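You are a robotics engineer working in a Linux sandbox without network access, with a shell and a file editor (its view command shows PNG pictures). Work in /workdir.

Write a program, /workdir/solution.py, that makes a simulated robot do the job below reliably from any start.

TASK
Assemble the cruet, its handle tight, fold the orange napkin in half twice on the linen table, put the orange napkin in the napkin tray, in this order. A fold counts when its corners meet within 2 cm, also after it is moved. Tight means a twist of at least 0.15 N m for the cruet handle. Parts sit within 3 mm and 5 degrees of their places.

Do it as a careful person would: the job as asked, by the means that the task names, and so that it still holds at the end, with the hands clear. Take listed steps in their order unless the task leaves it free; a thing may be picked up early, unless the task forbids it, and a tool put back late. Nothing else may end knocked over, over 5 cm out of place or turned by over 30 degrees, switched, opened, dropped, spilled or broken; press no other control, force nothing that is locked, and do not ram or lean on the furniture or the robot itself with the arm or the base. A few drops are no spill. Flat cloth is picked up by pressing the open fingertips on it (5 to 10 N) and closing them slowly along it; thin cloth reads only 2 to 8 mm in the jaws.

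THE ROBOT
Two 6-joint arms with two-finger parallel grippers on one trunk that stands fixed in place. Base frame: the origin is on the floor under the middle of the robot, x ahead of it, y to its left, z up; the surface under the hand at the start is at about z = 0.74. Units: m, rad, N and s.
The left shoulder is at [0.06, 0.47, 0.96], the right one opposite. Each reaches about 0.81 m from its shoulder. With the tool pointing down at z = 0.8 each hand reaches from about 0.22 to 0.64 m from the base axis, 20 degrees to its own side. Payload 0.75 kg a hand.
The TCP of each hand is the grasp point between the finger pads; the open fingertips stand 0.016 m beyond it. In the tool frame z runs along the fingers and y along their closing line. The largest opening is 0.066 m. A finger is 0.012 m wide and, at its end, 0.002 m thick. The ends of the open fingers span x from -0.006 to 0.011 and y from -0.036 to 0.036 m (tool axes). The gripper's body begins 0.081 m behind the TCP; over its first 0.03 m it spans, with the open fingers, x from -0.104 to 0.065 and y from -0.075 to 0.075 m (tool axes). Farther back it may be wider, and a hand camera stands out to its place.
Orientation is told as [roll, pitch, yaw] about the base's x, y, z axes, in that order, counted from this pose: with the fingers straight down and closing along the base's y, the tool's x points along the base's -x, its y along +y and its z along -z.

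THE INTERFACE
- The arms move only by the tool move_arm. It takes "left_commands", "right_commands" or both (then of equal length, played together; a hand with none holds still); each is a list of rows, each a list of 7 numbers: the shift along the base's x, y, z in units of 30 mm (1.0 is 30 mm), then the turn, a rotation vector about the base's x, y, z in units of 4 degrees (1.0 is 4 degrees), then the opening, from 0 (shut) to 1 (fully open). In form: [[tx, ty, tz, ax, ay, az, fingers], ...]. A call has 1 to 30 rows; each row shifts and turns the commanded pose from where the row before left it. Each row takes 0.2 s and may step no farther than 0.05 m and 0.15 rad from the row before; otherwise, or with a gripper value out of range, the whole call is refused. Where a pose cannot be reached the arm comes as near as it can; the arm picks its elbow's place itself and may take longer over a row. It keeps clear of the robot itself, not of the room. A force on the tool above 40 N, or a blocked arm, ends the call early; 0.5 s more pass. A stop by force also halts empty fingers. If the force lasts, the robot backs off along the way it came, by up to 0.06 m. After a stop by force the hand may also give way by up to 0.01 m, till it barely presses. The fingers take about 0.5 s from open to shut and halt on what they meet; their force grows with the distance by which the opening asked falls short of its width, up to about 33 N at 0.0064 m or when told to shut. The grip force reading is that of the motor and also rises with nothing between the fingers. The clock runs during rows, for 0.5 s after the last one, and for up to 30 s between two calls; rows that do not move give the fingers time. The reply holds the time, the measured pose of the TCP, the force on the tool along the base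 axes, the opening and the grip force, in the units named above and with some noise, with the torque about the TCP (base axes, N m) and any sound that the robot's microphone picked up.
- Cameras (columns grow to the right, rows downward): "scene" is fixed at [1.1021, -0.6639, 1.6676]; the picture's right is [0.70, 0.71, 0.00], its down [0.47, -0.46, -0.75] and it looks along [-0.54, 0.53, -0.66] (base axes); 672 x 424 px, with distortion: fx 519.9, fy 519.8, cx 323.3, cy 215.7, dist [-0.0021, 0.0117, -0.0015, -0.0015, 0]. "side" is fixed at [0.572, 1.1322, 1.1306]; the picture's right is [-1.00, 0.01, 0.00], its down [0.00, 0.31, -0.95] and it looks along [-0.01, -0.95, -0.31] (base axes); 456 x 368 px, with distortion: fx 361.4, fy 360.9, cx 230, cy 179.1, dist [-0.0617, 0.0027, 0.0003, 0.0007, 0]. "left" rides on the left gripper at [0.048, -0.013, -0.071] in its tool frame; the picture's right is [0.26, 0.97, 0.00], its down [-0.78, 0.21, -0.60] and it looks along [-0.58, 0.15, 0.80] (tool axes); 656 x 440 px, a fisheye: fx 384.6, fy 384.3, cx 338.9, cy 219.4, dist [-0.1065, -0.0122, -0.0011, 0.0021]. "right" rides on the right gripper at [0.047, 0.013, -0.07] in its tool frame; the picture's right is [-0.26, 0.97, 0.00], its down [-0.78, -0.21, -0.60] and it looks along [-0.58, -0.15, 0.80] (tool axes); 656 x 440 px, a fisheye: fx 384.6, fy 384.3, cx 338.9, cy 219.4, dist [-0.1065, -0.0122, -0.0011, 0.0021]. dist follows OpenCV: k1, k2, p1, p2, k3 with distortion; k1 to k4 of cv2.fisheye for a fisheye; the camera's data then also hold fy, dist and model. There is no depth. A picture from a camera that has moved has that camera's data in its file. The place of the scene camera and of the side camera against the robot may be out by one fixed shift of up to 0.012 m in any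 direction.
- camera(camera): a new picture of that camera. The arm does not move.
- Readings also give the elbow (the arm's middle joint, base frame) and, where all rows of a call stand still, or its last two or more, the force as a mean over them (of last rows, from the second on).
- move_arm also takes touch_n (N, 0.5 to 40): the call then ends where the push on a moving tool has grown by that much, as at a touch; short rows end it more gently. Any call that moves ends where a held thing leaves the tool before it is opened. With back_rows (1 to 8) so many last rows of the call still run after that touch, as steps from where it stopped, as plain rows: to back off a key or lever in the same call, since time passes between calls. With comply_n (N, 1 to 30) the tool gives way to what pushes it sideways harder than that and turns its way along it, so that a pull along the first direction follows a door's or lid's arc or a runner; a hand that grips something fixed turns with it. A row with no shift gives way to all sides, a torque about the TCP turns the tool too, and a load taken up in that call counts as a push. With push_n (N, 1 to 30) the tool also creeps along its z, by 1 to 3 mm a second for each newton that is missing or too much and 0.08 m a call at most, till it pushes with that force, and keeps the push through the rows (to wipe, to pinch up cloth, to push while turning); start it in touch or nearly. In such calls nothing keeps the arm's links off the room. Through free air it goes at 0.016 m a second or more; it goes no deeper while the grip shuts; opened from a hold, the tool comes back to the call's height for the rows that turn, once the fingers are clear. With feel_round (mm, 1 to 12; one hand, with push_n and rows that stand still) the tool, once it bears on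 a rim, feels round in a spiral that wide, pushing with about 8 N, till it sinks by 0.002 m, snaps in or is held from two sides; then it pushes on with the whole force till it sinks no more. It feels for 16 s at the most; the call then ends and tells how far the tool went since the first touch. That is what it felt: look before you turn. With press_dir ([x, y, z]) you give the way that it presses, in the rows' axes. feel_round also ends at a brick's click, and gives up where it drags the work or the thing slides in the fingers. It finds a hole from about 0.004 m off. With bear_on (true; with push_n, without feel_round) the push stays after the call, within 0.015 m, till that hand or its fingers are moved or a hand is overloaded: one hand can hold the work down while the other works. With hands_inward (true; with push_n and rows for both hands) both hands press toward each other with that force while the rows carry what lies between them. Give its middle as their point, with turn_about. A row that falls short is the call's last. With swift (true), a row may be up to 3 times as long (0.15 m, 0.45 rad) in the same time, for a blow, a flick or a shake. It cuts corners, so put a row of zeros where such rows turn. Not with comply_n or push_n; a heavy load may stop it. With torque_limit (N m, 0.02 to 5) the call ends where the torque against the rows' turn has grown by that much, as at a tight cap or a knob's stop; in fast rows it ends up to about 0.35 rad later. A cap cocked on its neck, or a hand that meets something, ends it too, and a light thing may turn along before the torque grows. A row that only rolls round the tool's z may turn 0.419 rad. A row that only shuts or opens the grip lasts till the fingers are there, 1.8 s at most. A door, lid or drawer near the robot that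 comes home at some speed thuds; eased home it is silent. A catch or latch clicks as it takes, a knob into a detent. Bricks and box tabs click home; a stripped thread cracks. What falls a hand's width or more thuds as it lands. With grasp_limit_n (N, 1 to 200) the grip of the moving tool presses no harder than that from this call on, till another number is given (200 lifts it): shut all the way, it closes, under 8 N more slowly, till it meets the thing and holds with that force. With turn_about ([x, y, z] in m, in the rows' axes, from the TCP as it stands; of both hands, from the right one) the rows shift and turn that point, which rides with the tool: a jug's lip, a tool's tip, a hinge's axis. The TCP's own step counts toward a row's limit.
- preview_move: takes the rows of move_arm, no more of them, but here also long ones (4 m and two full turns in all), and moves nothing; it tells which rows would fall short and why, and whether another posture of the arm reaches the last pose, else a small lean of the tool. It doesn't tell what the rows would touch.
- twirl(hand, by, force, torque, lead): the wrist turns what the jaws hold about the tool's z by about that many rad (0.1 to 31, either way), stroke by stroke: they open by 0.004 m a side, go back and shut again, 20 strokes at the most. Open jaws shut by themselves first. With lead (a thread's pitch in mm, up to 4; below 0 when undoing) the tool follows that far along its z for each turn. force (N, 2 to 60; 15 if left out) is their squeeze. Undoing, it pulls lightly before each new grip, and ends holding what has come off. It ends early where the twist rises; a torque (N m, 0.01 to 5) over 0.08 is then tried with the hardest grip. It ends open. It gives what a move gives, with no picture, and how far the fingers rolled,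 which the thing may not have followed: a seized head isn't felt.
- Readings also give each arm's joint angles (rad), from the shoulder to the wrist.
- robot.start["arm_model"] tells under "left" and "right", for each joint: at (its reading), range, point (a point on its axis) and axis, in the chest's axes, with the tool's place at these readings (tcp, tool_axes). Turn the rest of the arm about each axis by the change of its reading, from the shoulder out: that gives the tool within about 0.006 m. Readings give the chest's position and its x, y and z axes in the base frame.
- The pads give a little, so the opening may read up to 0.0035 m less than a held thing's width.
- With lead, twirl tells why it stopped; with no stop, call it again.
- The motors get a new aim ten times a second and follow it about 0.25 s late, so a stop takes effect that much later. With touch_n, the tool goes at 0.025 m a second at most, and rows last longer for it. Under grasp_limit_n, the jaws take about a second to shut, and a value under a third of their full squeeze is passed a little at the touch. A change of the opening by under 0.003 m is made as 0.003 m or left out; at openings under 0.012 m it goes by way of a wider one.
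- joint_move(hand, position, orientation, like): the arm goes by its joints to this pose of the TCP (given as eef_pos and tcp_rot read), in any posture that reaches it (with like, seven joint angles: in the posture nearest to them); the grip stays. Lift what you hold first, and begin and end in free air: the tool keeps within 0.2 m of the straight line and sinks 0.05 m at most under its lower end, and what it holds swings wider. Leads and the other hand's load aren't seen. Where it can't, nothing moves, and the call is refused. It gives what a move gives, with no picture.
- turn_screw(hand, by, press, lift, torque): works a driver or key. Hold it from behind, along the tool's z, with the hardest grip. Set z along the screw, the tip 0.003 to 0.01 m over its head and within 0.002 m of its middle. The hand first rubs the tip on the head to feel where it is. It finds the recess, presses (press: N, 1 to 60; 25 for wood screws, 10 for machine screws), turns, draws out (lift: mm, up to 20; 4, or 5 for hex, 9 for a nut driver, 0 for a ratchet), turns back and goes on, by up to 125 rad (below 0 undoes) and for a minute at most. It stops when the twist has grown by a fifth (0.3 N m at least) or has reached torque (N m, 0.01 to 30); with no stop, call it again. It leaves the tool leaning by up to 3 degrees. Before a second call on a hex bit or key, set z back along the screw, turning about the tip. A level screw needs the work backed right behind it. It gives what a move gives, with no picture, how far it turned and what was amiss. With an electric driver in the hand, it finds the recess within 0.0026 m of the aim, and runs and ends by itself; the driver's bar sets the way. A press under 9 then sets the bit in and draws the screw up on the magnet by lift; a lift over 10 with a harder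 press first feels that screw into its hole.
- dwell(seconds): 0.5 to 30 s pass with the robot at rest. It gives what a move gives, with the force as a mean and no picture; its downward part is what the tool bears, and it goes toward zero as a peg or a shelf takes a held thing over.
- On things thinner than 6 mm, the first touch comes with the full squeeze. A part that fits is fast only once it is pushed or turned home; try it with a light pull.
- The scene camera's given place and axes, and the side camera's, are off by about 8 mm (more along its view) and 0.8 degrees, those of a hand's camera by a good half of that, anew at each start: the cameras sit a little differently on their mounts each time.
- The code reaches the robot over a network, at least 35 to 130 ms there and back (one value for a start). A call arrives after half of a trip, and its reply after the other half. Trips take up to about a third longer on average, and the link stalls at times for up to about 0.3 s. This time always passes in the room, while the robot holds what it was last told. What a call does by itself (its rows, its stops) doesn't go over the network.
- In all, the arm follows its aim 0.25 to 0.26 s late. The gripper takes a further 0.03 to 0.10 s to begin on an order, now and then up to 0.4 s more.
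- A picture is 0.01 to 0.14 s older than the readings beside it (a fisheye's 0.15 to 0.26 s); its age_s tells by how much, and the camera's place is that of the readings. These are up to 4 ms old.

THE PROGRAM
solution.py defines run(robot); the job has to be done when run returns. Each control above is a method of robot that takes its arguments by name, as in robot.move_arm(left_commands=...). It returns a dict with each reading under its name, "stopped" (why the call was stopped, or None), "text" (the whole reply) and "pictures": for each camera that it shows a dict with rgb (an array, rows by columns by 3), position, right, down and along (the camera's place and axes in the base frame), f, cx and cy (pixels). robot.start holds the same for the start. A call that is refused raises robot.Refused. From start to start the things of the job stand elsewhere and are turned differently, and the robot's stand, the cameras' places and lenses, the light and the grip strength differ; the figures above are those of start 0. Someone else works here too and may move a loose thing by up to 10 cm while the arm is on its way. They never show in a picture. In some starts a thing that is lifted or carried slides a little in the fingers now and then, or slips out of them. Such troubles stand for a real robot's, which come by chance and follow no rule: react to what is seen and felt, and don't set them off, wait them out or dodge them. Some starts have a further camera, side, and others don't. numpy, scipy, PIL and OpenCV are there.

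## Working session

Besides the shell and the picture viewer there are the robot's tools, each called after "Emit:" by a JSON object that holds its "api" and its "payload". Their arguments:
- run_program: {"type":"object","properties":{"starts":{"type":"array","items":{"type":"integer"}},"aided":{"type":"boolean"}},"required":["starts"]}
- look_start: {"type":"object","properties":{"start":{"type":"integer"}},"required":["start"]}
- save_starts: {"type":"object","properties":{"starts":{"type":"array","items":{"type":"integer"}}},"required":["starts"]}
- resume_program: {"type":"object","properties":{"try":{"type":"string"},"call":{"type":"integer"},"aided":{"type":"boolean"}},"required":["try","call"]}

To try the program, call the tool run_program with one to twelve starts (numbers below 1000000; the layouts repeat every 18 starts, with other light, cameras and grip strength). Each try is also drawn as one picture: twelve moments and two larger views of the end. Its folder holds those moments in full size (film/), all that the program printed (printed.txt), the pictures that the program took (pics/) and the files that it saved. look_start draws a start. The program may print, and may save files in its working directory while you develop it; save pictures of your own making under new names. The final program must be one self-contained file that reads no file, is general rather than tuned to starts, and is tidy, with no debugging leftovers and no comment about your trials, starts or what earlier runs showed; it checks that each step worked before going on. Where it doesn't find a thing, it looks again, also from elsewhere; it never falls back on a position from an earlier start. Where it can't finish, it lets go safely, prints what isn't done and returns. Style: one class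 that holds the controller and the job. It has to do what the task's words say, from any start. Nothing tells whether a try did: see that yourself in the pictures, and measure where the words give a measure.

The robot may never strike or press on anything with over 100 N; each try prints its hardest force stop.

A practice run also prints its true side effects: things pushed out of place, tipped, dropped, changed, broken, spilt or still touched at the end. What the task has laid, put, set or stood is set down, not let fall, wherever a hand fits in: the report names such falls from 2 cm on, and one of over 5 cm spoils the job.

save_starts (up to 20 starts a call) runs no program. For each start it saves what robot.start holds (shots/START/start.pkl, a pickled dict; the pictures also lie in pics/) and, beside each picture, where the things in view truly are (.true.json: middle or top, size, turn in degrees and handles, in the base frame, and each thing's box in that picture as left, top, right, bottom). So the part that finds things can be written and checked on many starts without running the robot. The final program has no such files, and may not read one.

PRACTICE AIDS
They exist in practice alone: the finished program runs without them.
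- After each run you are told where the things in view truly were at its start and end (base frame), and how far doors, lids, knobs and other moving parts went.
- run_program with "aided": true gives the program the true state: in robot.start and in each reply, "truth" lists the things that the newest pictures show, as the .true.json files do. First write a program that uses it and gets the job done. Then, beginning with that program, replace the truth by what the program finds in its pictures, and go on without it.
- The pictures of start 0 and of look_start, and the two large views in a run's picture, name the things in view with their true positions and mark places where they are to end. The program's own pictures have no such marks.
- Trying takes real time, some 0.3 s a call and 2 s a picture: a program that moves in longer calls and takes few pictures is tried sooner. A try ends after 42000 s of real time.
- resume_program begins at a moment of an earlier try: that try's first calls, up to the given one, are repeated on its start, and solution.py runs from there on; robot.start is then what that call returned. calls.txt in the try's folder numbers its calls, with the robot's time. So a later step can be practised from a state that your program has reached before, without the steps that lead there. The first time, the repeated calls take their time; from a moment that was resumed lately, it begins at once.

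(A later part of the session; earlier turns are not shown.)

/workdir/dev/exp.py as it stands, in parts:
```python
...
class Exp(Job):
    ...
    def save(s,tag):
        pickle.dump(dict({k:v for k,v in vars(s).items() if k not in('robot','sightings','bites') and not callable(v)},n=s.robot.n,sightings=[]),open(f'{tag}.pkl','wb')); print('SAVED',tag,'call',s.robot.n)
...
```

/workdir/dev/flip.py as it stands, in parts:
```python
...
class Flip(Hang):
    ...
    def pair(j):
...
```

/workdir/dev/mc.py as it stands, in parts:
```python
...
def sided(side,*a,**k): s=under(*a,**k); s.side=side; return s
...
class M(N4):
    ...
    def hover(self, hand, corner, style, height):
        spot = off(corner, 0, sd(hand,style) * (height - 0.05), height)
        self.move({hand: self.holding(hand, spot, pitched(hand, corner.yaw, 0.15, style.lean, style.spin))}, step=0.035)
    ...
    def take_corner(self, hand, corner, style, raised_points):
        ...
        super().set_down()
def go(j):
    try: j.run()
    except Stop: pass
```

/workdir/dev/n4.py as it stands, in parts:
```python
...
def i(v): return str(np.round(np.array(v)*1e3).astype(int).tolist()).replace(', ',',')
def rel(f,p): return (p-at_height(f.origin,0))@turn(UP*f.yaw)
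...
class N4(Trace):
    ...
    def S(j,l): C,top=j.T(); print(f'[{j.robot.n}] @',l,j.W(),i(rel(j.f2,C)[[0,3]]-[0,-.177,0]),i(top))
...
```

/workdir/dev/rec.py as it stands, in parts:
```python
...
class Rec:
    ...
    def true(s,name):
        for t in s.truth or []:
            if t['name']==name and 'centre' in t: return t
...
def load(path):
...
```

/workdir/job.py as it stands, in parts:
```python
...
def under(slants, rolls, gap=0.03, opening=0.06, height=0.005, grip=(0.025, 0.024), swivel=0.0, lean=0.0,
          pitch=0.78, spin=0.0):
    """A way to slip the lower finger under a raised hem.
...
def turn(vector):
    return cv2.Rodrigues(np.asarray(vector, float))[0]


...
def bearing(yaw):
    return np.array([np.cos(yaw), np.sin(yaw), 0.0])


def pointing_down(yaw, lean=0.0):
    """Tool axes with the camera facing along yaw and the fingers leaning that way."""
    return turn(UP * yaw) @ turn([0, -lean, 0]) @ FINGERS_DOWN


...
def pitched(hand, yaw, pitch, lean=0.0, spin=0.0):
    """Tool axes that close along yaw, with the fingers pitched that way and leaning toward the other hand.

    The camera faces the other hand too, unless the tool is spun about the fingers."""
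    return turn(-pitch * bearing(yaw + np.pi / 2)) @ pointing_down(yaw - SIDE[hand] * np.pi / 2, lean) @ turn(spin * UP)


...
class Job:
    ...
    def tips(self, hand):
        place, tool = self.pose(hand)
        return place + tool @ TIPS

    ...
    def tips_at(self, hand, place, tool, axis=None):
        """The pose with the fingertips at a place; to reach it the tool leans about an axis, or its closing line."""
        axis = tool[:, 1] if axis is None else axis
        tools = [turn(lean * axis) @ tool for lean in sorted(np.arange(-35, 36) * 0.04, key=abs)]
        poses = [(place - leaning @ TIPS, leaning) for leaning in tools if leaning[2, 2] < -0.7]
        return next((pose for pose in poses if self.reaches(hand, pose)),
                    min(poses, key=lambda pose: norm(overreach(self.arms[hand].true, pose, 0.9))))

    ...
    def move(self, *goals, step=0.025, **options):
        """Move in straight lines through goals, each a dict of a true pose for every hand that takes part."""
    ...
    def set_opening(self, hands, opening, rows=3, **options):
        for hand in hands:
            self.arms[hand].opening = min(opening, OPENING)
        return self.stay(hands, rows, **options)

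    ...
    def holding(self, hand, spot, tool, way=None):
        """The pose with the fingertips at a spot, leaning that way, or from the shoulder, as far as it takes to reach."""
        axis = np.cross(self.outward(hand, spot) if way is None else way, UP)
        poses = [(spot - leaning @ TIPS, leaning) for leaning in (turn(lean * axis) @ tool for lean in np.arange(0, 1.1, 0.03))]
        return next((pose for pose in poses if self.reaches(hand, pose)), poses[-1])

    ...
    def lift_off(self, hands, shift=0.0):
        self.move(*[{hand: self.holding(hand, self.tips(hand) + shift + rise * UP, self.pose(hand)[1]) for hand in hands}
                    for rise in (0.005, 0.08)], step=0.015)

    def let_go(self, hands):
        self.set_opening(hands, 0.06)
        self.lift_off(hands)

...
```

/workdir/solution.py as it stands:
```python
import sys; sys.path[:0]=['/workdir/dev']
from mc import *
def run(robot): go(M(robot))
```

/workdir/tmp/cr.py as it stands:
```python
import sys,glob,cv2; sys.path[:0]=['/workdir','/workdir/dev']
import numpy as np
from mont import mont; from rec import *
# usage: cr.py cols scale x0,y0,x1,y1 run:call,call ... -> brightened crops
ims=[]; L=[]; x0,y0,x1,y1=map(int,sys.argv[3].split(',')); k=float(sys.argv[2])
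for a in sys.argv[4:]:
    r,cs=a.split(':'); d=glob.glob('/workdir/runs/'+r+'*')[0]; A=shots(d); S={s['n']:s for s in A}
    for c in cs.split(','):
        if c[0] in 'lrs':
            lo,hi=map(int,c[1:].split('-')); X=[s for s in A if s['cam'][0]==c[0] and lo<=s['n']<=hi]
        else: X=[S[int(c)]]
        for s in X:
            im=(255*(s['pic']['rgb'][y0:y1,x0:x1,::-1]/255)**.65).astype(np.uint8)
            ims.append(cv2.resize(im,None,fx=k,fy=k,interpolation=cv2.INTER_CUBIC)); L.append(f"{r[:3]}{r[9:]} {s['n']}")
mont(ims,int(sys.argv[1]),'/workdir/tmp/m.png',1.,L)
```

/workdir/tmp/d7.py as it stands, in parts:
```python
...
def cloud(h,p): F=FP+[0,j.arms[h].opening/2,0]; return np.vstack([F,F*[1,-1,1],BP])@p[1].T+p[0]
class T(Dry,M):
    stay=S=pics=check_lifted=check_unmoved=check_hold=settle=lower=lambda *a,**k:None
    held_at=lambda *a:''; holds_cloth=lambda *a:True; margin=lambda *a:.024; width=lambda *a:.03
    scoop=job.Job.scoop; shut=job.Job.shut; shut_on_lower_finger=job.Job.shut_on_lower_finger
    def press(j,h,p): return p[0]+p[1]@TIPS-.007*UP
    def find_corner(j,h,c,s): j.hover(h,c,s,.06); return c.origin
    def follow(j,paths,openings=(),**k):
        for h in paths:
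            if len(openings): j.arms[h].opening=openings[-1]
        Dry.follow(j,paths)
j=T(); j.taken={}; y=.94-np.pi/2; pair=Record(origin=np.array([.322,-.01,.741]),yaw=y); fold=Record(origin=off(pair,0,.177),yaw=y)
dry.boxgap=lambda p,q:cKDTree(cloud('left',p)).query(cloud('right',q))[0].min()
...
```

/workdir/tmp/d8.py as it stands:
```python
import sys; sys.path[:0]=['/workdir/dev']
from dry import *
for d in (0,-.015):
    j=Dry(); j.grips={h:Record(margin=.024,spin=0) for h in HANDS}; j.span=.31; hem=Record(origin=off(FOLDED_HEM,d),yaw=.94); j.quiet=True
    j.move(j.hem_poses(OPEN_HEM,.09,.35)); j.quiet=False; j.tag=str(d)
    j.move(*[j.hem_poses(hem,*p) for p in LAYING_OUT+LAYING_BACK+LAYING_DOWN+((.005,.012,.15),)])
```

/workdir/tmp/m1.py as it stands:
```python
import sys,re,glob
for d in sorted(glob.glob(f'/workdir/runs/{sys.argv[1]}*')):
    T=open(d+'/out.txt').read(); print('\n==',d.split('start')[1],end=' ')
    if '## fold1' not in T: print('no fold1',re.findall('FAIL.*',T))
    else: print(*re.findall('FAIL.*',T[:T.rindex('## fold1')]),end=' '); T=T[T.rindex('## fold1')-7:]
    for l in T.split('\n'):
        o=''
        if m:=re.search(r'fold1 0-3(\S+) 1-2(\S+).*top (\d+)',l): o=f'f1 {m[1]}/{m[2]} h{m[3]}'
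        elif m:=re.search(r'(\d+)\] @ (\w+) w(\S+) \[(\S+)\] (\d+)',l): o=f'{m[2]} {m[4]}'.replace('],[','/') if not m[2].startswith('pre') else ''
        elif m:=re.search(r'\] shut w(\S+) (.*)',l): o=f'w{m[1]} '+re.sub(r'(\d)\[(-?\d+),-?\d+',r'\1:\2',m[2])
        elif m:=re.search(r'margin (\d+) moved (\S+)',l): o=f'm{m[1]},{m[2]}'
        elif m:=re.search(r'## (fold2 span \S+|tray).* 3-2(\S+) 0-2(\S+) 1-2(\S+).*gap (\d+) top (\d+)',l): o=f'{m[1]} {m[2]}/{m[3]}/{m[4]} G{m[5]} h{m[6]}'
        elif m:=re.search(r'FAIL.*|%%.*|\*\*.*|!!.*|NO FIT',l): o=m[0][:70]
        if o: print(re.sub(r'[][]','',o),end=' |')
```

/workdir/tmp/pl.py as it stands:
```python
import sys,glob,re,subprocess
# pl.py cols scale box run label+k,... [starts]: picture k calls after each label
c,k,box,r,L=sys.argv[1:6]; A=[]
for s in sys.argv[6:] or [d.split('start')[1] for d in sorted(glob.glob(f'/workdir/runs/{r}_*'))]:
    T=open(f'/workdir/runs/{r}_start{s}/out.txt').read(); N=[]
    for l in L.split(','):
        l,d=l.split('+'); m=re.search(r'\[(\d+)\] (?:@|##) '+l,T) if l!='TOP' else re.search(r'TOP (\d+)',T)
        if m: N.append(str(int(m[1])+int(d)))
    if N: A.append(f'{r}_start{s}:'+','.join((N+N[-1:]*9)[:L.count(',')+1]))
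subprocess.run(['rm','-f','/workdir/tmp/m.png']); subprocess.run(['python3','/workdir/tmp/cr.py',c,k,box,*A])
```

View /workdir/tmp/m.png

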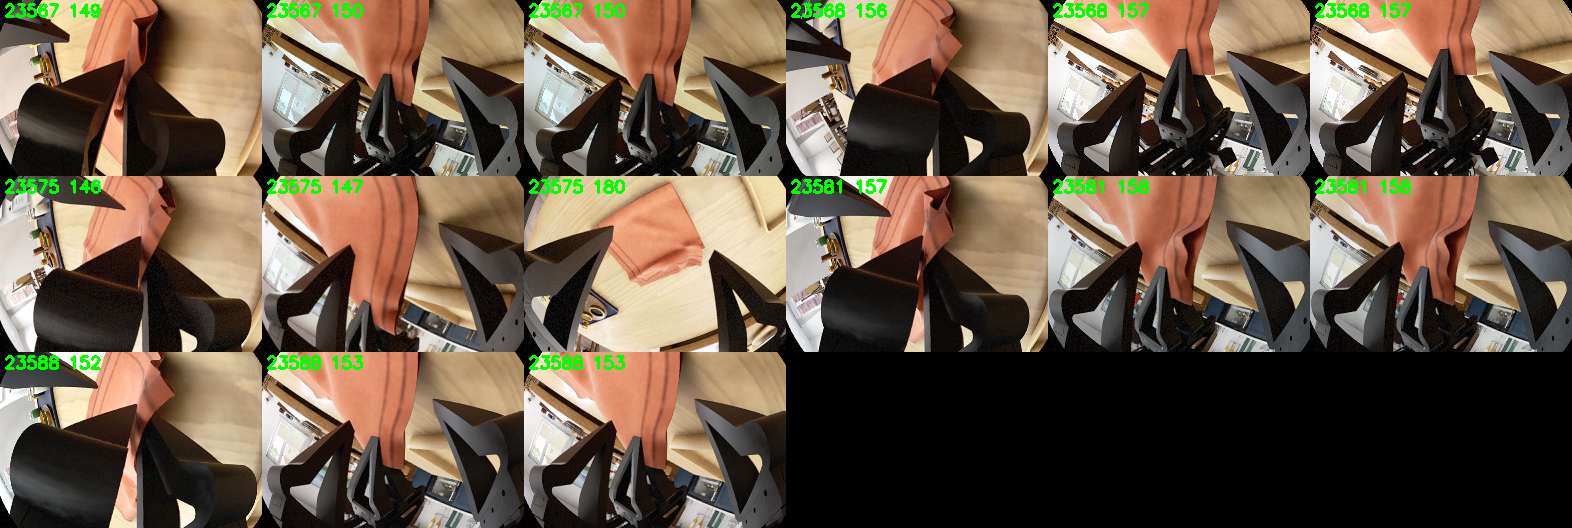

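```bash
cd /workdir; sed -n '/SAVED held2/,$p' runs/235_start75/out.txt | cut -c1-220; grep -h "SAVED free\|SAVED fold1" runs/235_*/out.txt | tr '\n' ' '; python3 - <<'E'
import json
T=json.load(open('shots/0/pics/000_scene.true.json'))
for t in [v for v in T.values() if isinstance(v,list)][0]:
    if 'tray' in t['name'] or 'table' in t['name']: print({k:t[k] for k in t if k in('name','centre','size','top')})
E
python3 tmp/pl.py 4 1.5 150,130,420,330 235 flat+0,free+0,prop+0,prer+0 75 88; cp tmp/m.png tmp/m1.png; ls runs/235_start75/pics | grep scene | tail -9 | tr '\n' ' '
```

```text
SAVED held2 call 155
[162] fit 0.99 moved [15,15] 28 true 1[-6,6] 2[-2,5]
[166] fit 1.20 moved [-11,-1] -12 true 1[-5,5] 2[-2,5]
[168] drop w[22,22] r 0[-15,-2,-24] 3[-12,0,-27] at[-20,27,14] l  at[-20,138,7] [[7,12,3],[9,12,1]]
[171] ## fold2 span 0.122 3-2[22,18] 0-2[24,3] 1-2[-2,0] z [1,2,1,1] gap 31 top 28
SAVED fold2 call 171
[177] found [[366,68],[342,-106],[530,-126],[562,20]] size [208,184] yaw -0.13 fill 0.91 err [6]
TOP 180
SAVED fold1 call 108 SAVED free call 141 SAVED fold1 call 114 SAVED free call 148 SAVED fold1 call 105 SAVED free call 138 SAVED fold1 call 113 SAVED fold1 call 114 SAVED free call 149 SAVED fold1 call 111 SAVED free call 144 {'name': 'linen table', 'top': [0.545, -0.02, 0.74], 'size': [1.18, 0.68]}
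{'name': 'napkin tray', 'top': [0.445, 0.32, 0.745], 'size': [0.223, 0.223]}
{'name': 'cruet tray', 'centre': [0.445, -0.36, 0.746], 'size': [0.24, 0.26, 0.012]}
{'name': 'napkin tray', 'centre': [0.445, 0.32, 0.755], 'size': [0.235, 0.235, 0.03]}
178_scene.png 182_scene.json 182_scene.png 186_scene.json 186_scene.png 189_scene.json 189_scene.png 193_scene.json 193_scene.png 
```

View /workdir/tmp/m.png

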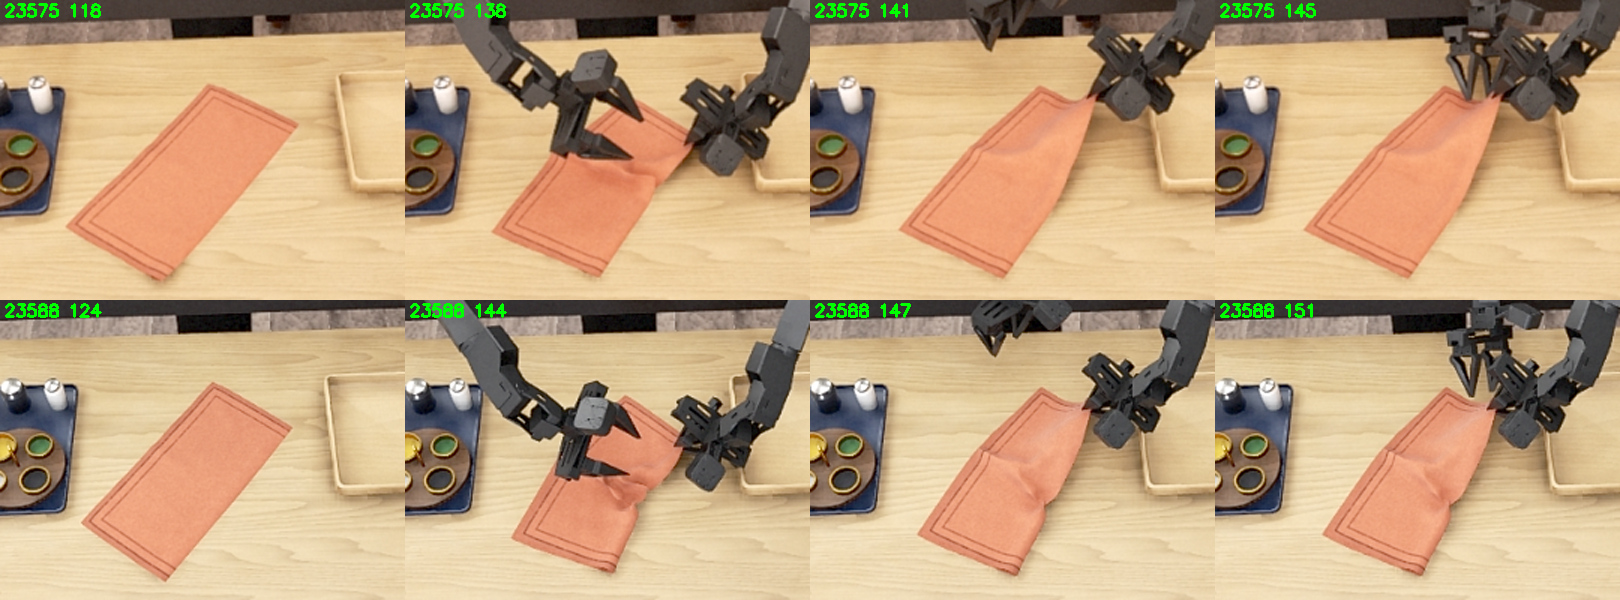

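```bash
cd /workdir; python3 - <<'E'
s=open('dev/mc.py').read()
s=s.replace("def go(j):","""class M2(M):
    D=.15; FW=.025; PS=1.57; PP=.8; PX=.026; PY=.045; PH=.058; KX=.02; KY=.035
    CR=sided(-1,(.65,.42),(.5,0),opening=.055,pitch=.68,grip=(.026,.024),spin=np.pi)
    PA=job.UNDER_FOLD
    def take_pair(j,fold,pair):
        j.f2=Record(origin=off(pair,0,.177),yaw=pair.yaw); j.S('flat'); j.tag='nip'
        side=Record(origin=fold.origin,yaw=fold.yaw-np.pi/2)
        for inset in (.012,.018):
            try: j.nip('right',off(side,inset,j.D),side.yaw+np.pi); break
            except Missed: print('FAIL nip'); j.lift_off(['right'])
        j.tag='lift'
        tool=turn(-j.TILT*bearing(side.yaw))@pointing_down(side.yaw+np.pi)
        j.move({'right':j.holding('right',off(side,j.IN-j.OUT,j.D+j.FW,j.H),tool)},step=.015); j.tag='K'
        c=j.take_corner('left',Record(origin=off(side,-.03,.015+j.FW),yaw=side.yaw-.15),j.CR,repeat(off(side,-j.OUT,j.D+j.FW)))
        print('%% K',i(rel(fold,c.origin)[:2]))
        j.grips['left'].margin=.024; j.args=fold,pair; j.save('K')
    def take_fold(j,fold,pair):
        j.tag='letgo'; at=lambda x,z:j.tips_at('right',off(fold,x,-.015,z),pointing_down(fold.yaw+np.pi/2))
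        j.move({'right':at(j.D+j.FW,.02)},step=.015); j.set_opening(['right'],.06); j.tag='pin'
        j.move({'right':at(j.D+j.FW+.01,.045)},step=.015); j.arms['right'].opening=.015
        j.move({'right':at(j.D+j.FW+.05,.045)},{'right':at(j.D+j.FW+.05,.02)},step=.015)
        j.press('right',at(j.D+j.FW+.05,.014)); j.S('pin'); j.tag='pull'
        tool=pitched('left',fold.yaw-1.15,.7,0,np.pi)
        for x in j.KX+np.arange(.016,-.025,-.008):
            j.move({'left':j.holding('left',off(fold,x,-j.KY,.012),tool)},step=.01,rest=2); lag=rel(fold,j.tips('left'))[0]-x
            if lag>.004: break
        print('%% pulled',i(x),i(lag))
        j.lift_off(['right']); j.S('free'); j.tag='prop'
        j.hover('right',pair,j.PA,.08); top=off(fold,max(x+lag,j.PX-.01)+.01,-j.PY,j.PH)
        j.move({'left':j.holding('left',top,pitched('left',fold.yaw-j.PS,j.PP,0,np.pi))},step=.01); j.S('prop'); j.tag='P'
        j.take_corner('right',pair,j.PA,repeat(top-.02*bearing(fold.yaw))); j.S('both')
def go(j):""")
open('dev/mc.py','w').write(s)
E
sed -i 's/class T(Dry,M)/class T(Dry,M2)/; s/stay=S=/save=stay=S=/' tmp/d7.py; python3 tmp/d7.py "pass" | cut -c1-105 | uniq -w 10 -c
```

```text
      3 nip     r q5  0.79 lim  0.15(j1) over   0 x 234 z 119 tray 170 cruet 145 gap 182 [ 0.1  0.8 -0.2] 
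      1 lift    r q5  0.68 lim  0.05(j1) over   0 x 431 z  58 tray 170 cruet 138 gap 240 [ 0.8  0.9 -0.9] 
      4 K       l q5  1.16 lim  0.43(j1) over   0 x 244 z 145 tray  70 cruet 316 gap  51 [ 0.2  1.2 -0.2] 
      1 %% K [40,30]
      1 letgo   r q5  0.74 lim  0.06(j1) over   0 x 443 z  69 tray 181 cruet 139 gap  49 [ 0.2  0.8 -0.3] 
      2 pin     r q5  0.78 lim  0.08(j1) over   0 x 447 z  82 tray 185 cruet 152 gap  42 [ 0.2  0.8 -0.3] 
      6 pull    l q5  0.82 lim  0.28(j1) over   0 x 384 z  36 tray   6 cruet 331 gap  84 [ 1.   0.8 -0.4] 
      1 %% pulled -4 0
      1 pull    r q5  0.67 lim  0.07(j1) over   0 x 479 z  66 tray 214 cruet 127 gap 123 [ 0.2  0.8 -0.4] 
      1 prop    r q5  0.79 lim  0.28(j1) over   0 x 210 z 145 tray 190 cruet 148 gap  67 [-0.2  1.2  0.2] 
      1 prop    l q5  0.85 lim  0.34(j1) over   0 x 359 z  43 tray  13 cruet 315 gap  68 [ 0.8  1.3 -0.5] 
      5 P       r q5  1.19 lim  0.45(j1) over   0 x 222 z 145 tray 165 cruet 221 gap  52 [-0.2  1.2  0.2] 
      1 flip    l q5  0.51 lim  0.38(j1) over   0 x 240 z  73 tray  46 cruet 321 gap  46 [0.4 0.5 1.8] 
      1 flip    r q5  0.38 lim  0.51(j1) over   0 x 189 z  39 tray 164 cruet 178 gap  46 [-0.2  0.4 -0.1] 
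```

```bash
cd /workdir; python3 tmp/d7.py "pass" | grep '^P\|^K' | cut -c1-105
```

```text
K       l q5  1.16 lim  0.43(j1) over   0 x 244 z 145 tray  70 cruet 316 gap  51 [ 0.2  1.2 -0.2] 
K       l q5  1.16 lim  0.01(j1) over   0 x 418 z  46 tray  39 cruet 300 gap  25 [ 0.7  1.2 -0.4] 
K       l q5  1.07 lim  0.03(j1) over   0 x 424 z  46 tray  23 cruet 270 gap  26 [ 0.8  1.1 -0.3] 
K       l q5  1.10 lim  0.24(j1) over   0 x 424 z  36 tray   6 cruet 316 gap  67 [ 0.8  1.1 -0.3] 
P       r q5  1.19 lim  0.45(j1) over   0 x 222 z 145 tray 165 cruet 221 gap  52 [-0.2  1.2  0.2] 
P       r q5  1.05 lim  0.06(j1) over   0 x 224 z  39 tray  65 cruet 228 gap  18 [-0.9  1.1  0.8] 
P       r q5  0.98 lim  0.08(j1) over   0 x 231 z  38 tray  69 cruet 239 gap   3 [-0.9  1.   0.4] 
P       r q5  0.46 lim  0.35(j1) over   0 x 231 z  46 tray 112 cruet 207 gap  63 [-1.1  0.5  0.1] 
P       r q5  0.45 lim  0.48(j1) over   0 x 214 z  33 tray 153 cruet 207 gap  85 [-1.3  0.4  0.3] 
```

```bash
cd /workdir; sed -i 's/D=.15; FW=.025/D=.135; FW=.02/; s/CR=sided(-1,(.65,.42),(.5,0),opening=.055,pitch=.68/CR=sided(-1,(.75,.42),(.55,0),opening=.055,pitch=.68/; s/PA=job.UNDER_FOLD/PA=under((.7,.5),(.8,0),gap=.012,height=.006,grip=(.022,.024),swivel=.65)/' dev/mc.py; python3 tmp/d7.py "pass" | grep '^P\|^K' | cut -c1-105 | sed -n '2,3p;6,7p'; sed -i 's/go(M(/go(M2(/' solution.py
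```

```text
K       l q5  1.00 lim  0.16(j1) over   0 x 411 z  46 tray  25 cruet 309 gap  25 [ 0.8  1.  -0.5] 
K       l q5  0.92 lim  0.18(j1) over   0 x 421 z  46 tray  22 cruet 281 gap  27 [ 0.8  1.1 -0.3] 
P       r q5  1.04 lim  0.08(j1) over   0 x 223 z  38 tray  68 cruet 228 gap  20 [-0.9  1.1  0.8] 
P       r q5  0.96 lim  0.10(j1) over   0 x 231 z  37 tray  71 cruet 239 gap   7 [-0.9  1.   0.4] 
```

Emit:
{"api": "run_program", "payload": {"starts": [67,75,80,81,68,88], "aided": true}}

```text
start 67: the program ran to its end; ended at 267 s after 198 calls; force stops 0; side effects: none; picture: runs/236_start67/film.png
truly, at the start (base frame, m): salt pot middle [0.355, -0.272, 0.775], turned -90.0 degrees; pepper pot middle [0.355, -0.342, 0.775], turned -90.0 degrees; oregano pot middle [0.433, -0.45, 0.775], turned -90.0 degrees; mustard pot middle [0.352, -0.418, 0.775], turned -90.0 degrees; cruet column middle [0.5, -0.45, 0.771], turned -90.0 degrees; cruet handle middle [0.55, -0.42, 0.764], turned -90.0 degrees; orange napkin middle [0.399, -0.019, 0.741], its own corners [[0.197, 0.131, 0.741], [0.252, -0.22, 0.741], [0.599, -0.165, 0.741], [0.546, 0.177, 0.741]], 98% lying open; linen table top [0.545, -0.02, 0.74], turned -90.0 degrees; napkin tray top [0.445, 0.32, 0.745], turned -90.0 degrees; cruet tray middle [0.445, -0.36, 0.746], turned -90.0 degrees; cruet stand middle [0.489, -0.324, 0.783], turned -90.0 degrees
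truly, at the end (base frame, m): salt pot middle [0.355, -0.272, 0.775], turned -90.0 degrees; pepper pot middle [0.355, -0.342, 0.775], turned -90.0 degrees; oregano pot middle [0.433, -0.45, 0.775], turned -90.0 degrees; mustard pot middle [0.352, -0.418, 0.775], turned -90.0 degrees; cruet column middle [0.5, -0.45, 0.771], turned -90.0 degrees; cruet handle middle [0.55, -0.42, 0.764], turned -90.0 degrees; orange napkin middle [0.455, 0.04, 0.746], its own corners [[0.469, -0.055, 0.762], [0.508, -0.073, 0.741], [0.515, -0.072, 0.741], [0.363, 0.063, 0.746]], 25% lying open; linen table top [0.545, -0.02, 0.74], turned -90.0 degrees; napkin tray top [0.445, 0.32, 0.745], turned -90.0 degrees; napkin tray middle [0.445, 0.32, 0.755], turned -90.0 degrees; cruet tray middle [0.445, -0.36, 0.746], turned -90.0 degrees; cruet stand middle [0.489, -0.324, 0.783], turned -90.0 degrees

start 75: the program ran to its end; ended at 266 s after 202 calls; force stops 0; side effects: none; picture: runs/236_start75/film.png
truly, at the start (base frame, m): salt pot middle [0.355, -0.272, 0.775], turned -90.0 degrees; pepper pot middle [0.355, -0.342, 0.775], turned -90.0 degrees; oregano pot middle [0.433, -0.45, 0.775], turned -90.0 degrees; mustard pot middle [0.352, -0.418, 0.775], turned -90.0 degrees; cruet column middle [0.5, -0.45, 0.771], turned -90.0 degrees; cruet handle middle [0.55, -0.42, 0.764], turned -90.0 degrees; orange napkin middle [0.42, -0.032, 0.741], its own corners [[0.253, 0.156, 0.741], [0.235, -0.199, 0.741], [0.586, -0.215, 0.741], [0.603, 0.131, 0.741]], 98% lying open; linen table top [0.545, -0.02, 0.74], turned -90.0 degrees; napkin tray top [0.445, 0.32, 0.745], turned -90.0 degrees; cruet tray middle [0.445, -0.36, 0.746], turned -90.0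 degrees; cruet stand middle [0.489, -0.324, 0.783], turned -90.0 degrees; napkin tray middle [0.445, 0.32, 0.755], turned -90.0 degrees
truly, at the end (base frame, m): salt pot middle [0.355, -0.272, 0.775], turned -90.0 degrees; pepper pot middle [0.355, -0.342, 0.775], turned -90.0 degrees; oregano pot middle [0.433, -0.45, 0.775], turned -90.0 degrees; mustard pot middle [0.352, -0.418, 0.775], turned -90.0 degrees; cruet column middle [0.5, -0.45, 0.771], turned -90.0 degrees; cruet handle middle [0.55, -0.42, 0.764], turned -90.0 degrees; orange napkin middle [0.456, 0.024, 0.744], its own corners [[0.508, -0.098, 0.741], [0.514, -0.088, 0.742], [0.515, -0.092, 0.741], [0.377, 0.02, 0.752]], 26% lying open; linen table top [0.545, -0.02, 0.74], turned -90.0 degrees; napkin tray top [0.445, 0.32, 0.745], turned -90.0 degrees; napkin tray middle [0.445, 0.32, 0.755], turned -90.0 degrees; cruet tray middle [0.445, -0.36, 0.746], turned -90.0 degrees; cruet stand middle [0.489, -0.324, 0.783], turned -90.0 degrees

start 80: the program ran to its end; ended at 270 s after 188 calls; force stops 0; side effects: dinner napkin is still touched; picture: runs/236_start80/film.png
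truly, at the start (base frame, m): salt pot middle [0.355, -0.272, 0.775], turned -90.0 degrees; pepper pot middle [0.355, -0.342, 0.775], turned -90.0 degrees; oregano pot middle [0.433, -0.45, 0.775], turned -90.0 degrees; mustard pot middle [0.352, -0.418, 0.775], turned -90.0 degrees; cruet column middle [0.5, -0.45, 0.771], turned -90.0 degrees; cruet handle middle [0.55, -0.42, 0.764], turned -90.0 degrees; orange napkin middle [0.472, -0.046, 0.741], its own corners [[0.296, 0.134, 0.741], [0.296, -0.222, 0.741], [0.647, -0.221, 0.741], [0.647, 0.125, 0.741]], 97% lying open; linen table top [0.545, -0.02, 0.74], turned -90.0 degrees; napkin tray top [0.445, 0.32, 0.745], turned -90.0 degrees; cruet tray middle [0.445, -0.36, 0.746], turned -90.0 degrees; cruet stand middle [0.489, -0.324, 0.783], turned -90.0 degrees; napkin tray middle [0.445, 0.32, 0.755], turned -90.0 degrees
truly, at the end (base frame, m): salt pot middle [0.355, -0.272, 0.775], turned -90.0 degrees; pepper pot middle [0.355, -0.342, 0.775], turned -90.0 degrees; oregano pot middle [0.433, -0.45, 0.775], turned -90.0 degrees; mustard pot middle [0.352, -0.418, 0.775], turned -90.0 degrees; cruet column middle [0.5, -0.45, 0.771], turned -90.0 degrees; cruet handle middle [0.55, -0.42, 0.764], turned -90.0 degrees; orange napkin middle [0.498, -0.014, 0.747], its own corners [[0.338, 0.05, 0.742], [0.599, -0.176, 0.742], [0.601, -0.178, 0.741], [0.335, 0.051, 0.741]], 42% lying open; linen table top [0.545, -0.02, 0.74], turned -90.0 degrees; napkin tray top [0.445, 0.32, 0.745], turned -90.0 degrees; napkin tray middle [0.445, 0.32, 0.755], turned -90.0 degrees; cruet stand middle [0.489, -0.324, 0.783], turned -90.0 degrees; cruet tray middle [0.445, -0.36, 0.746], turned -90.0 degrees

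start 81: the program ran to its end; ended at 262 s after 200 calls; force stops 0; side effects: none; picture: runs/236_start81/film.png
truly, at the start (base frame, m): salt pot middle [0.355, -0.272, 0.775], turned -90.0 degrees; pepper pot middle [0.355, -0.342, 0.775], turned -90.0 degrees; oregano pot middle [0.433, -0.45, 0.775], turned -90.0 degrees; mustard pot middle [0.352, -0.418, 0.775], turned -90.0 degrees; cruet column middle [0.5, -0.45, 0.771], turned -90.0 degrees; cruet handle middle [0.55, -0.42, 0.764], turned -90.0 degrees; orange napkin middle [0.502, -0.036, 0.741], its own corners [[0.314, 0.132, 0.741], [0.338, -0.223, 0.741], [0.688, -0.2, 0.741], [0.666, 0.146, 0.741]], 97% lying open; linen table top [0.545, -0.02, 0.74], turned -90.0 degrees; napkin tray top [0.445, 0.32, 0.745], turned -90.0 degrees; cruet stand middle [0.489, -0.324, 0.783], turned -90.0 degrees; cruet tray middle [0.445, -0.36, 0.746], turned -90.0 degrees; napkin tray middle [0.445, 0.32, 0.755], turned -90.0 degrees
truly, at the end (base frame, m): salt pot middle [0.355, -0.272, 0.775], turned -90.0 degrees; pepper pot middle [0.355, -0.342, 0.775], turned -90.0 degrees; oregano pot middle [0.433, -0.45, 0.775], turned -90.0 degrees; mustard pot middle [0.352, -0.418, 0.775], turned -90.0 degrees; cruet column middle [0.5, -0.45, 0.771], turned -90.0 degrees; cruet handle middle [0.55, -0.42, 0.764], turned -90.0 degrees; orange napkin middle [0.442, 0.017, 0.746], its own corners [[0.515, -0.053, 0.741], [0.476, -0.089, 0.742], [0.487, -0.093, 0.741], [0.508, -0.07, 0.745]], 24% lying open; linen table top [0.545, -0.02, 0.74], turned -90.0 degrees; napkin tray top [0.445, 0.32, 0.745], turned -90.0 degrees; cruet tray middle [0.445, -0.36, 0.746], turned -90.0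 degrees; napkin tray middle [0.445, 0.32, 0.755], turned -90.0 degrees; cruet stand middle [0.489, -0.324, 0.783], turned -90.0 degrees

start 68: the program ran to its end; ended at 268 s after 192 calls; force stops 0; side effects: dinner napkin is still touched; picture: runs/236_start68/film.png
truly, at the start (base frame, m): salt pot middle [0.355, -0.272, 0.775], turned -90.0 degrees; pepper pot middle [0.355, -0.342, 0.775], turned -90.0 degrees; oregano pot middle [0.433, -0.45, 0.775], turned -90.0 degrees; mustard pot middle [0.352, -0.418, 0.775], turned -90.0 degrees; cruet column middle [0.5, -0.45, 0.771], turned -90.0 degrees; cruet handle middle [0.55, -0.42, 0.764], turned -90.0 degrees; orange napkin middle [0.408, -0.038, 0.741], its own corners [[0.241, 0.151, 0.741], [0.223, -0.205, 0.741], [0.574, -0.222, 0.741], [0.592, 0.124, 0.741]], 98% lying open; linen table top [0.545, -0.02, 0.74], turned -90.0 degrees; napkin tray top [0.445, 0.32, 0.745], turned -90.0 degrees; cruet tray middle [0.445, -0.36, 0.746], turned -90.0 degrees; cruet stand middle [0.489, -0.324, 0.783], turned -90.0 degrees; napkin tray middle [0.445, 0.32, 0.755], turned -90.0 degrees
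truly, at the end (base frame, m): salt pot middle [0.355, -0.272, 0.775], turned -90.0 degrees; pepper pot middle [0.355, -0.342, 0.775], turned -90.0 degrees; oregano pot middle [0.433, -0.45, 0.775], turned -90.0 degrees; mustard pot middle [0.352, -0.418, 0.775], turned -90.0 degrees; cruet column middle [0.5, -0.45, 0.771], turned -90.0 degrees; cruet handle middle [0.55, -0.42, 0.764], turned -90.0 degrees; orange napkin middle [0.494, -0.011, 0.749], its own corners [[0.31, 0.031, 0.741], [0.589, -0.176, 0.742], [0.591, -0.178, 0.741], [0.307, 0.035, 0.741]], 45% lying open; linen table top [0.545, -0.02, 0.74], turned -90.0 degrees; napkin tray top [0.445, 0.32, 0.745], turned -90.0 degrees; napkin tray middle [0.445, 0.32, 0.755], turned -90.0 degrees; cruet stand middle [0.489, -0.324, 0.783], turned -90.0 degrees; cruet tray middle [0.445, -0.36, 0.746], turned -90.0 degrees

start 88: the program ran to its end; ended at 493 s after 341 calls; force stops 0; side effects: dinner napkin is still touched; picture: runs/236_start88/film.png
truly, at the start (base frame, m): salt pot middle [0.355, -0.272, 0.775], turned -90.0 degrees; pepper pot middle [0.355, -0.342, 0.775], turned -90.0 degrees; oregano pot middle [0.433, -0.45, 0.775], turned -90.0 degrees; mustard pot middle [0.352, -0.418, 0.775], turned -90.0 degrees; cruet column middle [0.5, -0.45, 0.771], turned -90.0 degrees; cruet handle middle [0.55, -0.42, 0.764], turned -90.0 degrees; orange napkin middle [0.471, -0.002, 0.741], its own corners [[0.286, 0.169, 0.741], [0.304, -0.187, 0.741], [0.654, -0.168, 0.741], [0.638, 0.178, 0.741]], 97% lying open; linen table top [0.545, -0.02, 0.74], turned -90.0 degrees; napkin tray top [0.445, 0.32, 0.745], turned -90.0 degrees; cruet tray middle [0.445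, -0.36, 0.746], turned -90.0 degrees; cruet stand middle [0.489, -0.324, 0.783], turned -90.0 degrees
truly, at the end (base frame, m): salt pot middle [0.355, -0.272, 0.775], turned -90.0 degrees; pepper pot middle [0.355, -0.342, 0.775], turned -90.0 degrees; oregano pot middle [0.433, -0.45, 0.775], turned -90.0 degrees; mustard pot middle [0.352, -0.418, 0.775], turned -90.0 degrees; cruet column middle [0.5, -0.45, 0.771], turned -90.0 degrees; cruet handle middle [0.55, -0.42, 0.764], turned -90.0 degrees; orange napkin middle [0.511, 0.015, 0.748], its own corners [[0.376, 0.098, 0.753], [0.625, -0.113, 0.748], [0.599, -0.154, 0.741], [0.327, 0.078, 0.743]], 42% lying open; linen table top [0.545, -0.02, 0.74], turned -90.0 degrees; napkin tray top [0.445, 0.32, 0.745], turned -90.0 degrees; napkin tray middle [0.445, 0.32, 0.755], turned -90.0 degrees; cruet stand middle [0.489, -0.324, 0.783], turned -90.0 degrees
```

```bash
cd /workdir; python3 tmp/m1.py 236;  python3 tmp/pl.py 6 0.4 0,0,656,440 236 prer+1,prer+2,TOP+0
```

```text
== 67  f1 0,2/-6,4 h14 |flat -6,-5,1/-4,-4,1 |w398,23 r  |m28,0 |w20,23 l  |%% K 77,41 |pin 15,39,1/19,35,1 |%% pulled -4 1 |free -27,-4,1/-22,-1,1 |prop -30,2,1/-22,0,1 |m21,0 |w20,20 r 0:12,-27 |both -2,-1,27/-24,-1,1 |fold2 span 0.121 -175,103/-48,8/-7,-2 G203 h35 |
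== 68  f1 -3,-1/-3,3 h10 |flat -6,0,1/-7,3,1 |w402,63 r  |m28,0 |w18,18 l  |%% K 60,34 |pin 7,63,2/4,60,1 |%% pulled -4 2 |free -29,18,2/-31,16,1 |prop -31,28,2/-35,27,1 |m17,0 |w18,0 r  |m21,0 |w18,0 r  |FAIL a corner of the napkin could not be gripped |
== 75  f1 3,2/0,5 h10 |flat -5,3,2/-2,0,1 |w400,22 r  |m23,0 |w22,18 l  |%% K 80,43 |pin 4,82,2/5,76,1 |%% pulled -4 3 |free -20,24,1/-18,21,1 |prop -21,23,1/-18,20,1 |m22,19 |w22,14 r 0:10,-14 |both 7,1,16/-11,6,1 |fold2 span 0.139 -163,72/-5,-8/-2,4 G178 h24 |
== 80  f1 -5,-4/-2,0 h5 |flat -2,-3,2/-6,3,1 |w395,48 r  |m24,0 |w16,18 l  |%% K 73,43 |pin 0,66,2/-5,65,1 |%% pulled -4 1 |free -21,55,2/-23,55,1 |prop -21,55,2/-24,54,1 |m21,0 |w16,0 r  |m24,1 |w16,0 r  |FAIL a corner of the napkin could not be gripped |
== 81  f1 3,2/-2,6 h10 |flat -5,-2,1/-3,-5,1 |w396,20 r  |m26,0 |w19,20 l  |%% K 74,32 |pin 18,48,1/19,37,1 |%% pulled -4 1 |free -15,2,2/-8,-9,1 |prop -18,15,1/-12,1,1 |m25,0 |w19,20 r 0:-19,-23 3:-3,-30 |both -14,21,26/-2,9,31 |fold2 span 0.110 13,28/15,47/-12,1 G53 h32 |
== 88 FAIL set_down a corner of the napkin could not be gripped FAIL set_down the napkin is not in the fingers f1 40,-4/45,2 h15 |flat -4,42,8/-10,2,1 |w395,0 r  |FAIL nip |w395,13 r  |m25,15 |w18,13 l 0:34,26 |%% K 28,21 |pin 24,101,7/-13,58,1 |%% pulled -4 1 |free -6,61,7/-26,9,1 |prop -5,65,12/-28,18,3 |m21,0 |w18,0 r 0:-29,7 |m20,0 |w18,0 r 0:-28,8 |FAIL a corner of the napkin could not be gripped |
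```

View /workdir/tmp/m.png

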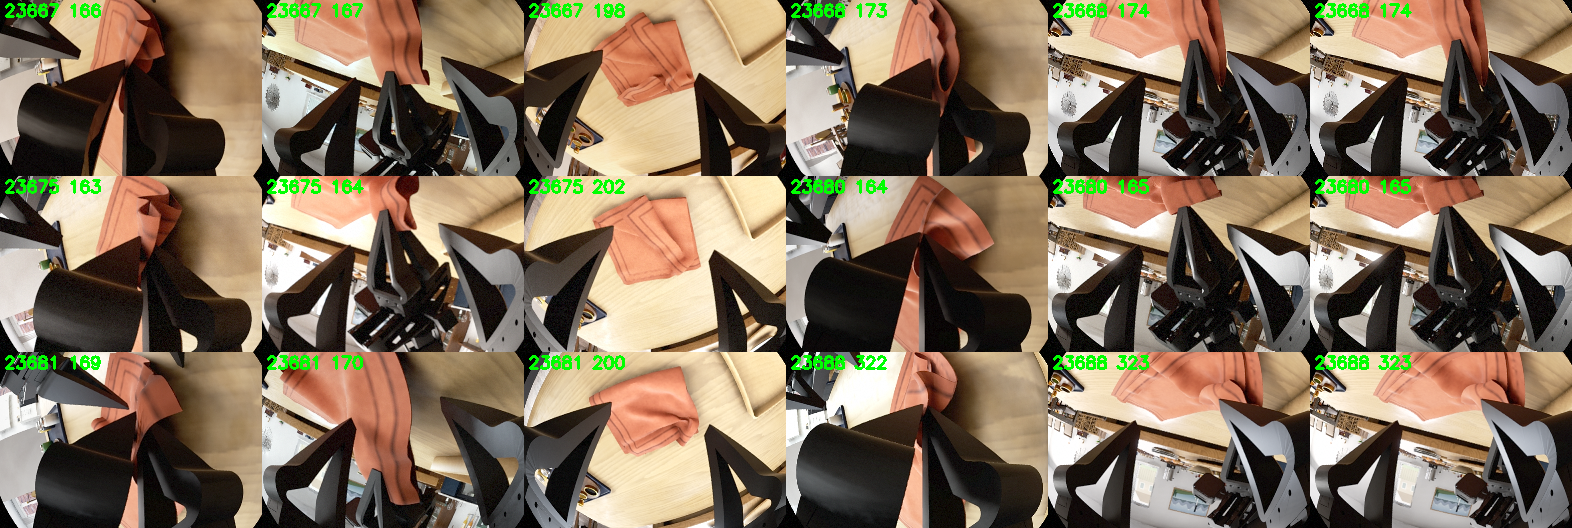

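```bash
cd /workdir; python3 - <<'E'
s=open('dev/mc.py').read()
s=s.replace("def go(j):","""def preshift():
    job.FOLDED_HEM.origin[:2]=.445,-.118; job.FOLDED_HEM.yaw=1.02; job.HALVED.yaw=1.02-np.pi/2
class M3(M):
    D=.165; OUT=-.008; H=.056; PS=1.45; PP=.8; PX=.02; PY=.044; PH=.058
    CR=sided(-1,(.7,.45),(.5,0),opening=.055,pitch=.7,grip=(.026,.021),spin=np.pi)
    PA=under((.78,.5),(.8,0),gap=.008,height=.006,grip=(.022,.024),swivel=.65)
    def take_pair(j,fold,pair):
        j.f2=Record(origin=off(pair,0,.177),yaw=pair.yaw); j.S('flat'); j.tag='nip'
        side=Record(origin=fold.origin,yaw=fold.yaw-np.pi/2)
        for inset in (.012,.018):
            try: j.nip('right',off(side,inset,j.D),side.yaw+np.pi); break
            except Missed: print('FAIL nip'); j.lift_off(['right'])
        j.tag='lift'
        tool=turn(-j.TILT*bearing(side.yaw))@pointing_down(side.yaw+np.pi)
        j.move({'right':j.holding('right',off(side,j.IN-j.OUT,j.D,j.H),tool)},step=.015); j.tag='K'
        c=j.take_corner('left',Record(origin=off(side,-.025,.03),yaw=side.yaw+.15),j.CR,repeat(off(side,-j.OUT,j.D)))
        print('%% K',i(rel(fold,c.origin)[:2]))
        j.grips['left'].margin=.024; fold.origin=c.origin; fold.yaw-=.14; pair.origin=off(fold,0,-.17); pair.yaw=fold.yaw; j.args=fold,pair; j.save('K')
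    def take_fold(j,fold,pair):
        j.tag='letgo'; j.let_go(['right']); j.S('free'); j.tag='prop'
        j.hover('right',pair,j.PA,.08); top=off(fold,j.PX,-j.PY,j.PH)
        j.move({'left':j.holding('left',top,pitched('left',fold.yaw-j.PS,j.PP,0,np.pi))},step=.01); j.S('prop'); j.tag='P'
        j.take_corner('right',pair,j.PA,repeat(top-.02*bearing(fold.yaw))); j.S('both')
def go(j):""")
open('dev/mc.py','w').write(s)
E
sed -i 's/class T(Dry,M2)/class T(Dry,M3)/; s/y=.94-np.pi/y=1.02-np.pi/; s/\[.322,-.01,.741\]/[.302,-.038,.741]/' tmp/d7.py; python3 tmp/d7.py "pass" | cut -c1-88 | tail -n +3; sed -i 's/for d in (0,-.015)/for d in (0,)/; s/Record(origin=off(FOLDED_HEM,d),yaw=.94)/Record(origin=np.array([.445,-.118,.741]),yaw=1.02)/' tmp/d8.py; python3 tmp/d8.py; sed -i 's/def run(robot): go(M2(robot))/def run(robot): preshift(); go(M3(robot))/' solution.py; sed -n '/SAVED take/,/FAIL set_down/p' runs/236_start88/out.txt | head -22 | cut -c1-170
```

```text
nip     r q5  0.86 lim  0.06(j1) over   0 x 420 z  64 tray 166 cruet 154 gap 227 [ 0.1  
lift    r q5  0.87 lim  0.08(j1) over   0 x 426 z  72 tray 184 cruet 132 gap 238 [ 0.7  
K       l q5  1.03 lim  0.55(j1) over   0 x 242 z 145 tray  84 cruet 313 gap  51 [0.2 1.
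K       l q5  0.90 lim  0.21(j1) over   0 x 376 z  44 tray  42 cruet 284 gap  22 [ 0.8  
K       l q5  0.84 lim  0.22(j1) over   0 x 378 z  44 tray  25 cruet 255 gap  20 [ 0.9  
K       l q5  0.92 lim  0.36(j1) over   0 x 378 z  33 tray   3 cruet 309 gap  69 [ 0.9  
%% K [30,25]
letgo   r q5  1.07 lim  0.09(j1) over   0 x 447 z  96 tray 193 cruet 133 gap  67 [ 0.6  
prop    r q5  0.97 lim  0.33(j1) over   0 x 214 z 165 tray 193 cruet 163 gap  61 [-0.2  
prop    l q5  0.97 lim  0.35(j1) over   0 x 387 z  40 tray  10 cruet 313 gap  63 [ 0.9  
P       r q5  1.20 lim  0.44(j1) over   0 x 227 z 145 tray 168 cruet 218 gap  43 [-0.2  
P       r q5  0.96 lim  0.14(j1) over   0 x 227 z  38 tray  75 cruet 225 gap  15 [-0.9  
P       r q5  0.88 lim  0.15(j1) over   0 x 233 z  38 tray  79 cruet 230 gap   4 [-0.9  
P       r q5  0.46 lim  0.35(j1) over   0 x 234 z  46 tray 112 cruet 204 gap  57 [-1.1  
P       r q5  0.45 lim  0.48(j1) over   0 x 217 z  33 tray 154 cruet 204 gap  78 [-1.3  
flip    l q5  0.51 lim  0.39(j1) over   0 x 240 z  73 tray  47 cruet 319 gap  45 [0.4 0.
flip    r q5  0.38 lim  0.51(j1) over   0 x 189 z  39 tray 164 cruet 178 gap  45 [-0.2  
0       l q5  0.91 lim  0.25(j1) over   0 x 199 z  84 tray 135 cruet 179 gap 116 [-0.3  1.   0.8] 
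0       r q5  0.72 lim  0.05(j1) over   0 x 373 z  78 tray 288 cruet   4 gap 116 [ 0.3  1.4 -2.3] 
SAVED take call 57
[60] unmoved 0.006 0.99
[66] shut w[18,148] l 
[70] fit 1.08 moved [-7,-2] -75 true 1[0,3]
[73] margin 29 moved 0 tip [24,23,6] 1[8,-4,18]
[74] shut w[18,16] r 1[20,5,-28]
[81] fit 1.14 moved [-1,2] 0 true 0[0,3]
[88] margin 24 moved -18 tip [25,-26,9] 0[24,14,13]
[89] shut w[0,16] l 0[28,-7,-11]
[94] fit 1.03 moved [-22,-45] 0 true 0[-2,3]
[101] margin 23 moved -18 tip [24,-26,8] 0[17,10,13]
[102] shut w[0,16] l 
[104] FAIL set_down a corner of the napkin could not be gripped
SAVED take call 135
[138] unmoved 0.011 0.99
[143] shut w[0,151] l 
[144] FAIL set_down the napkin is not in the fingers
SAVED take call 196
[199] unmoved 0.014 0.99
[204] shut w[18,151] l 
[208] fit 1.07 moved [2,-19] 50 true 1[0,3]
[211] margin 25 moved 0 tip [24,24,7] 1[8,-2,24]
```

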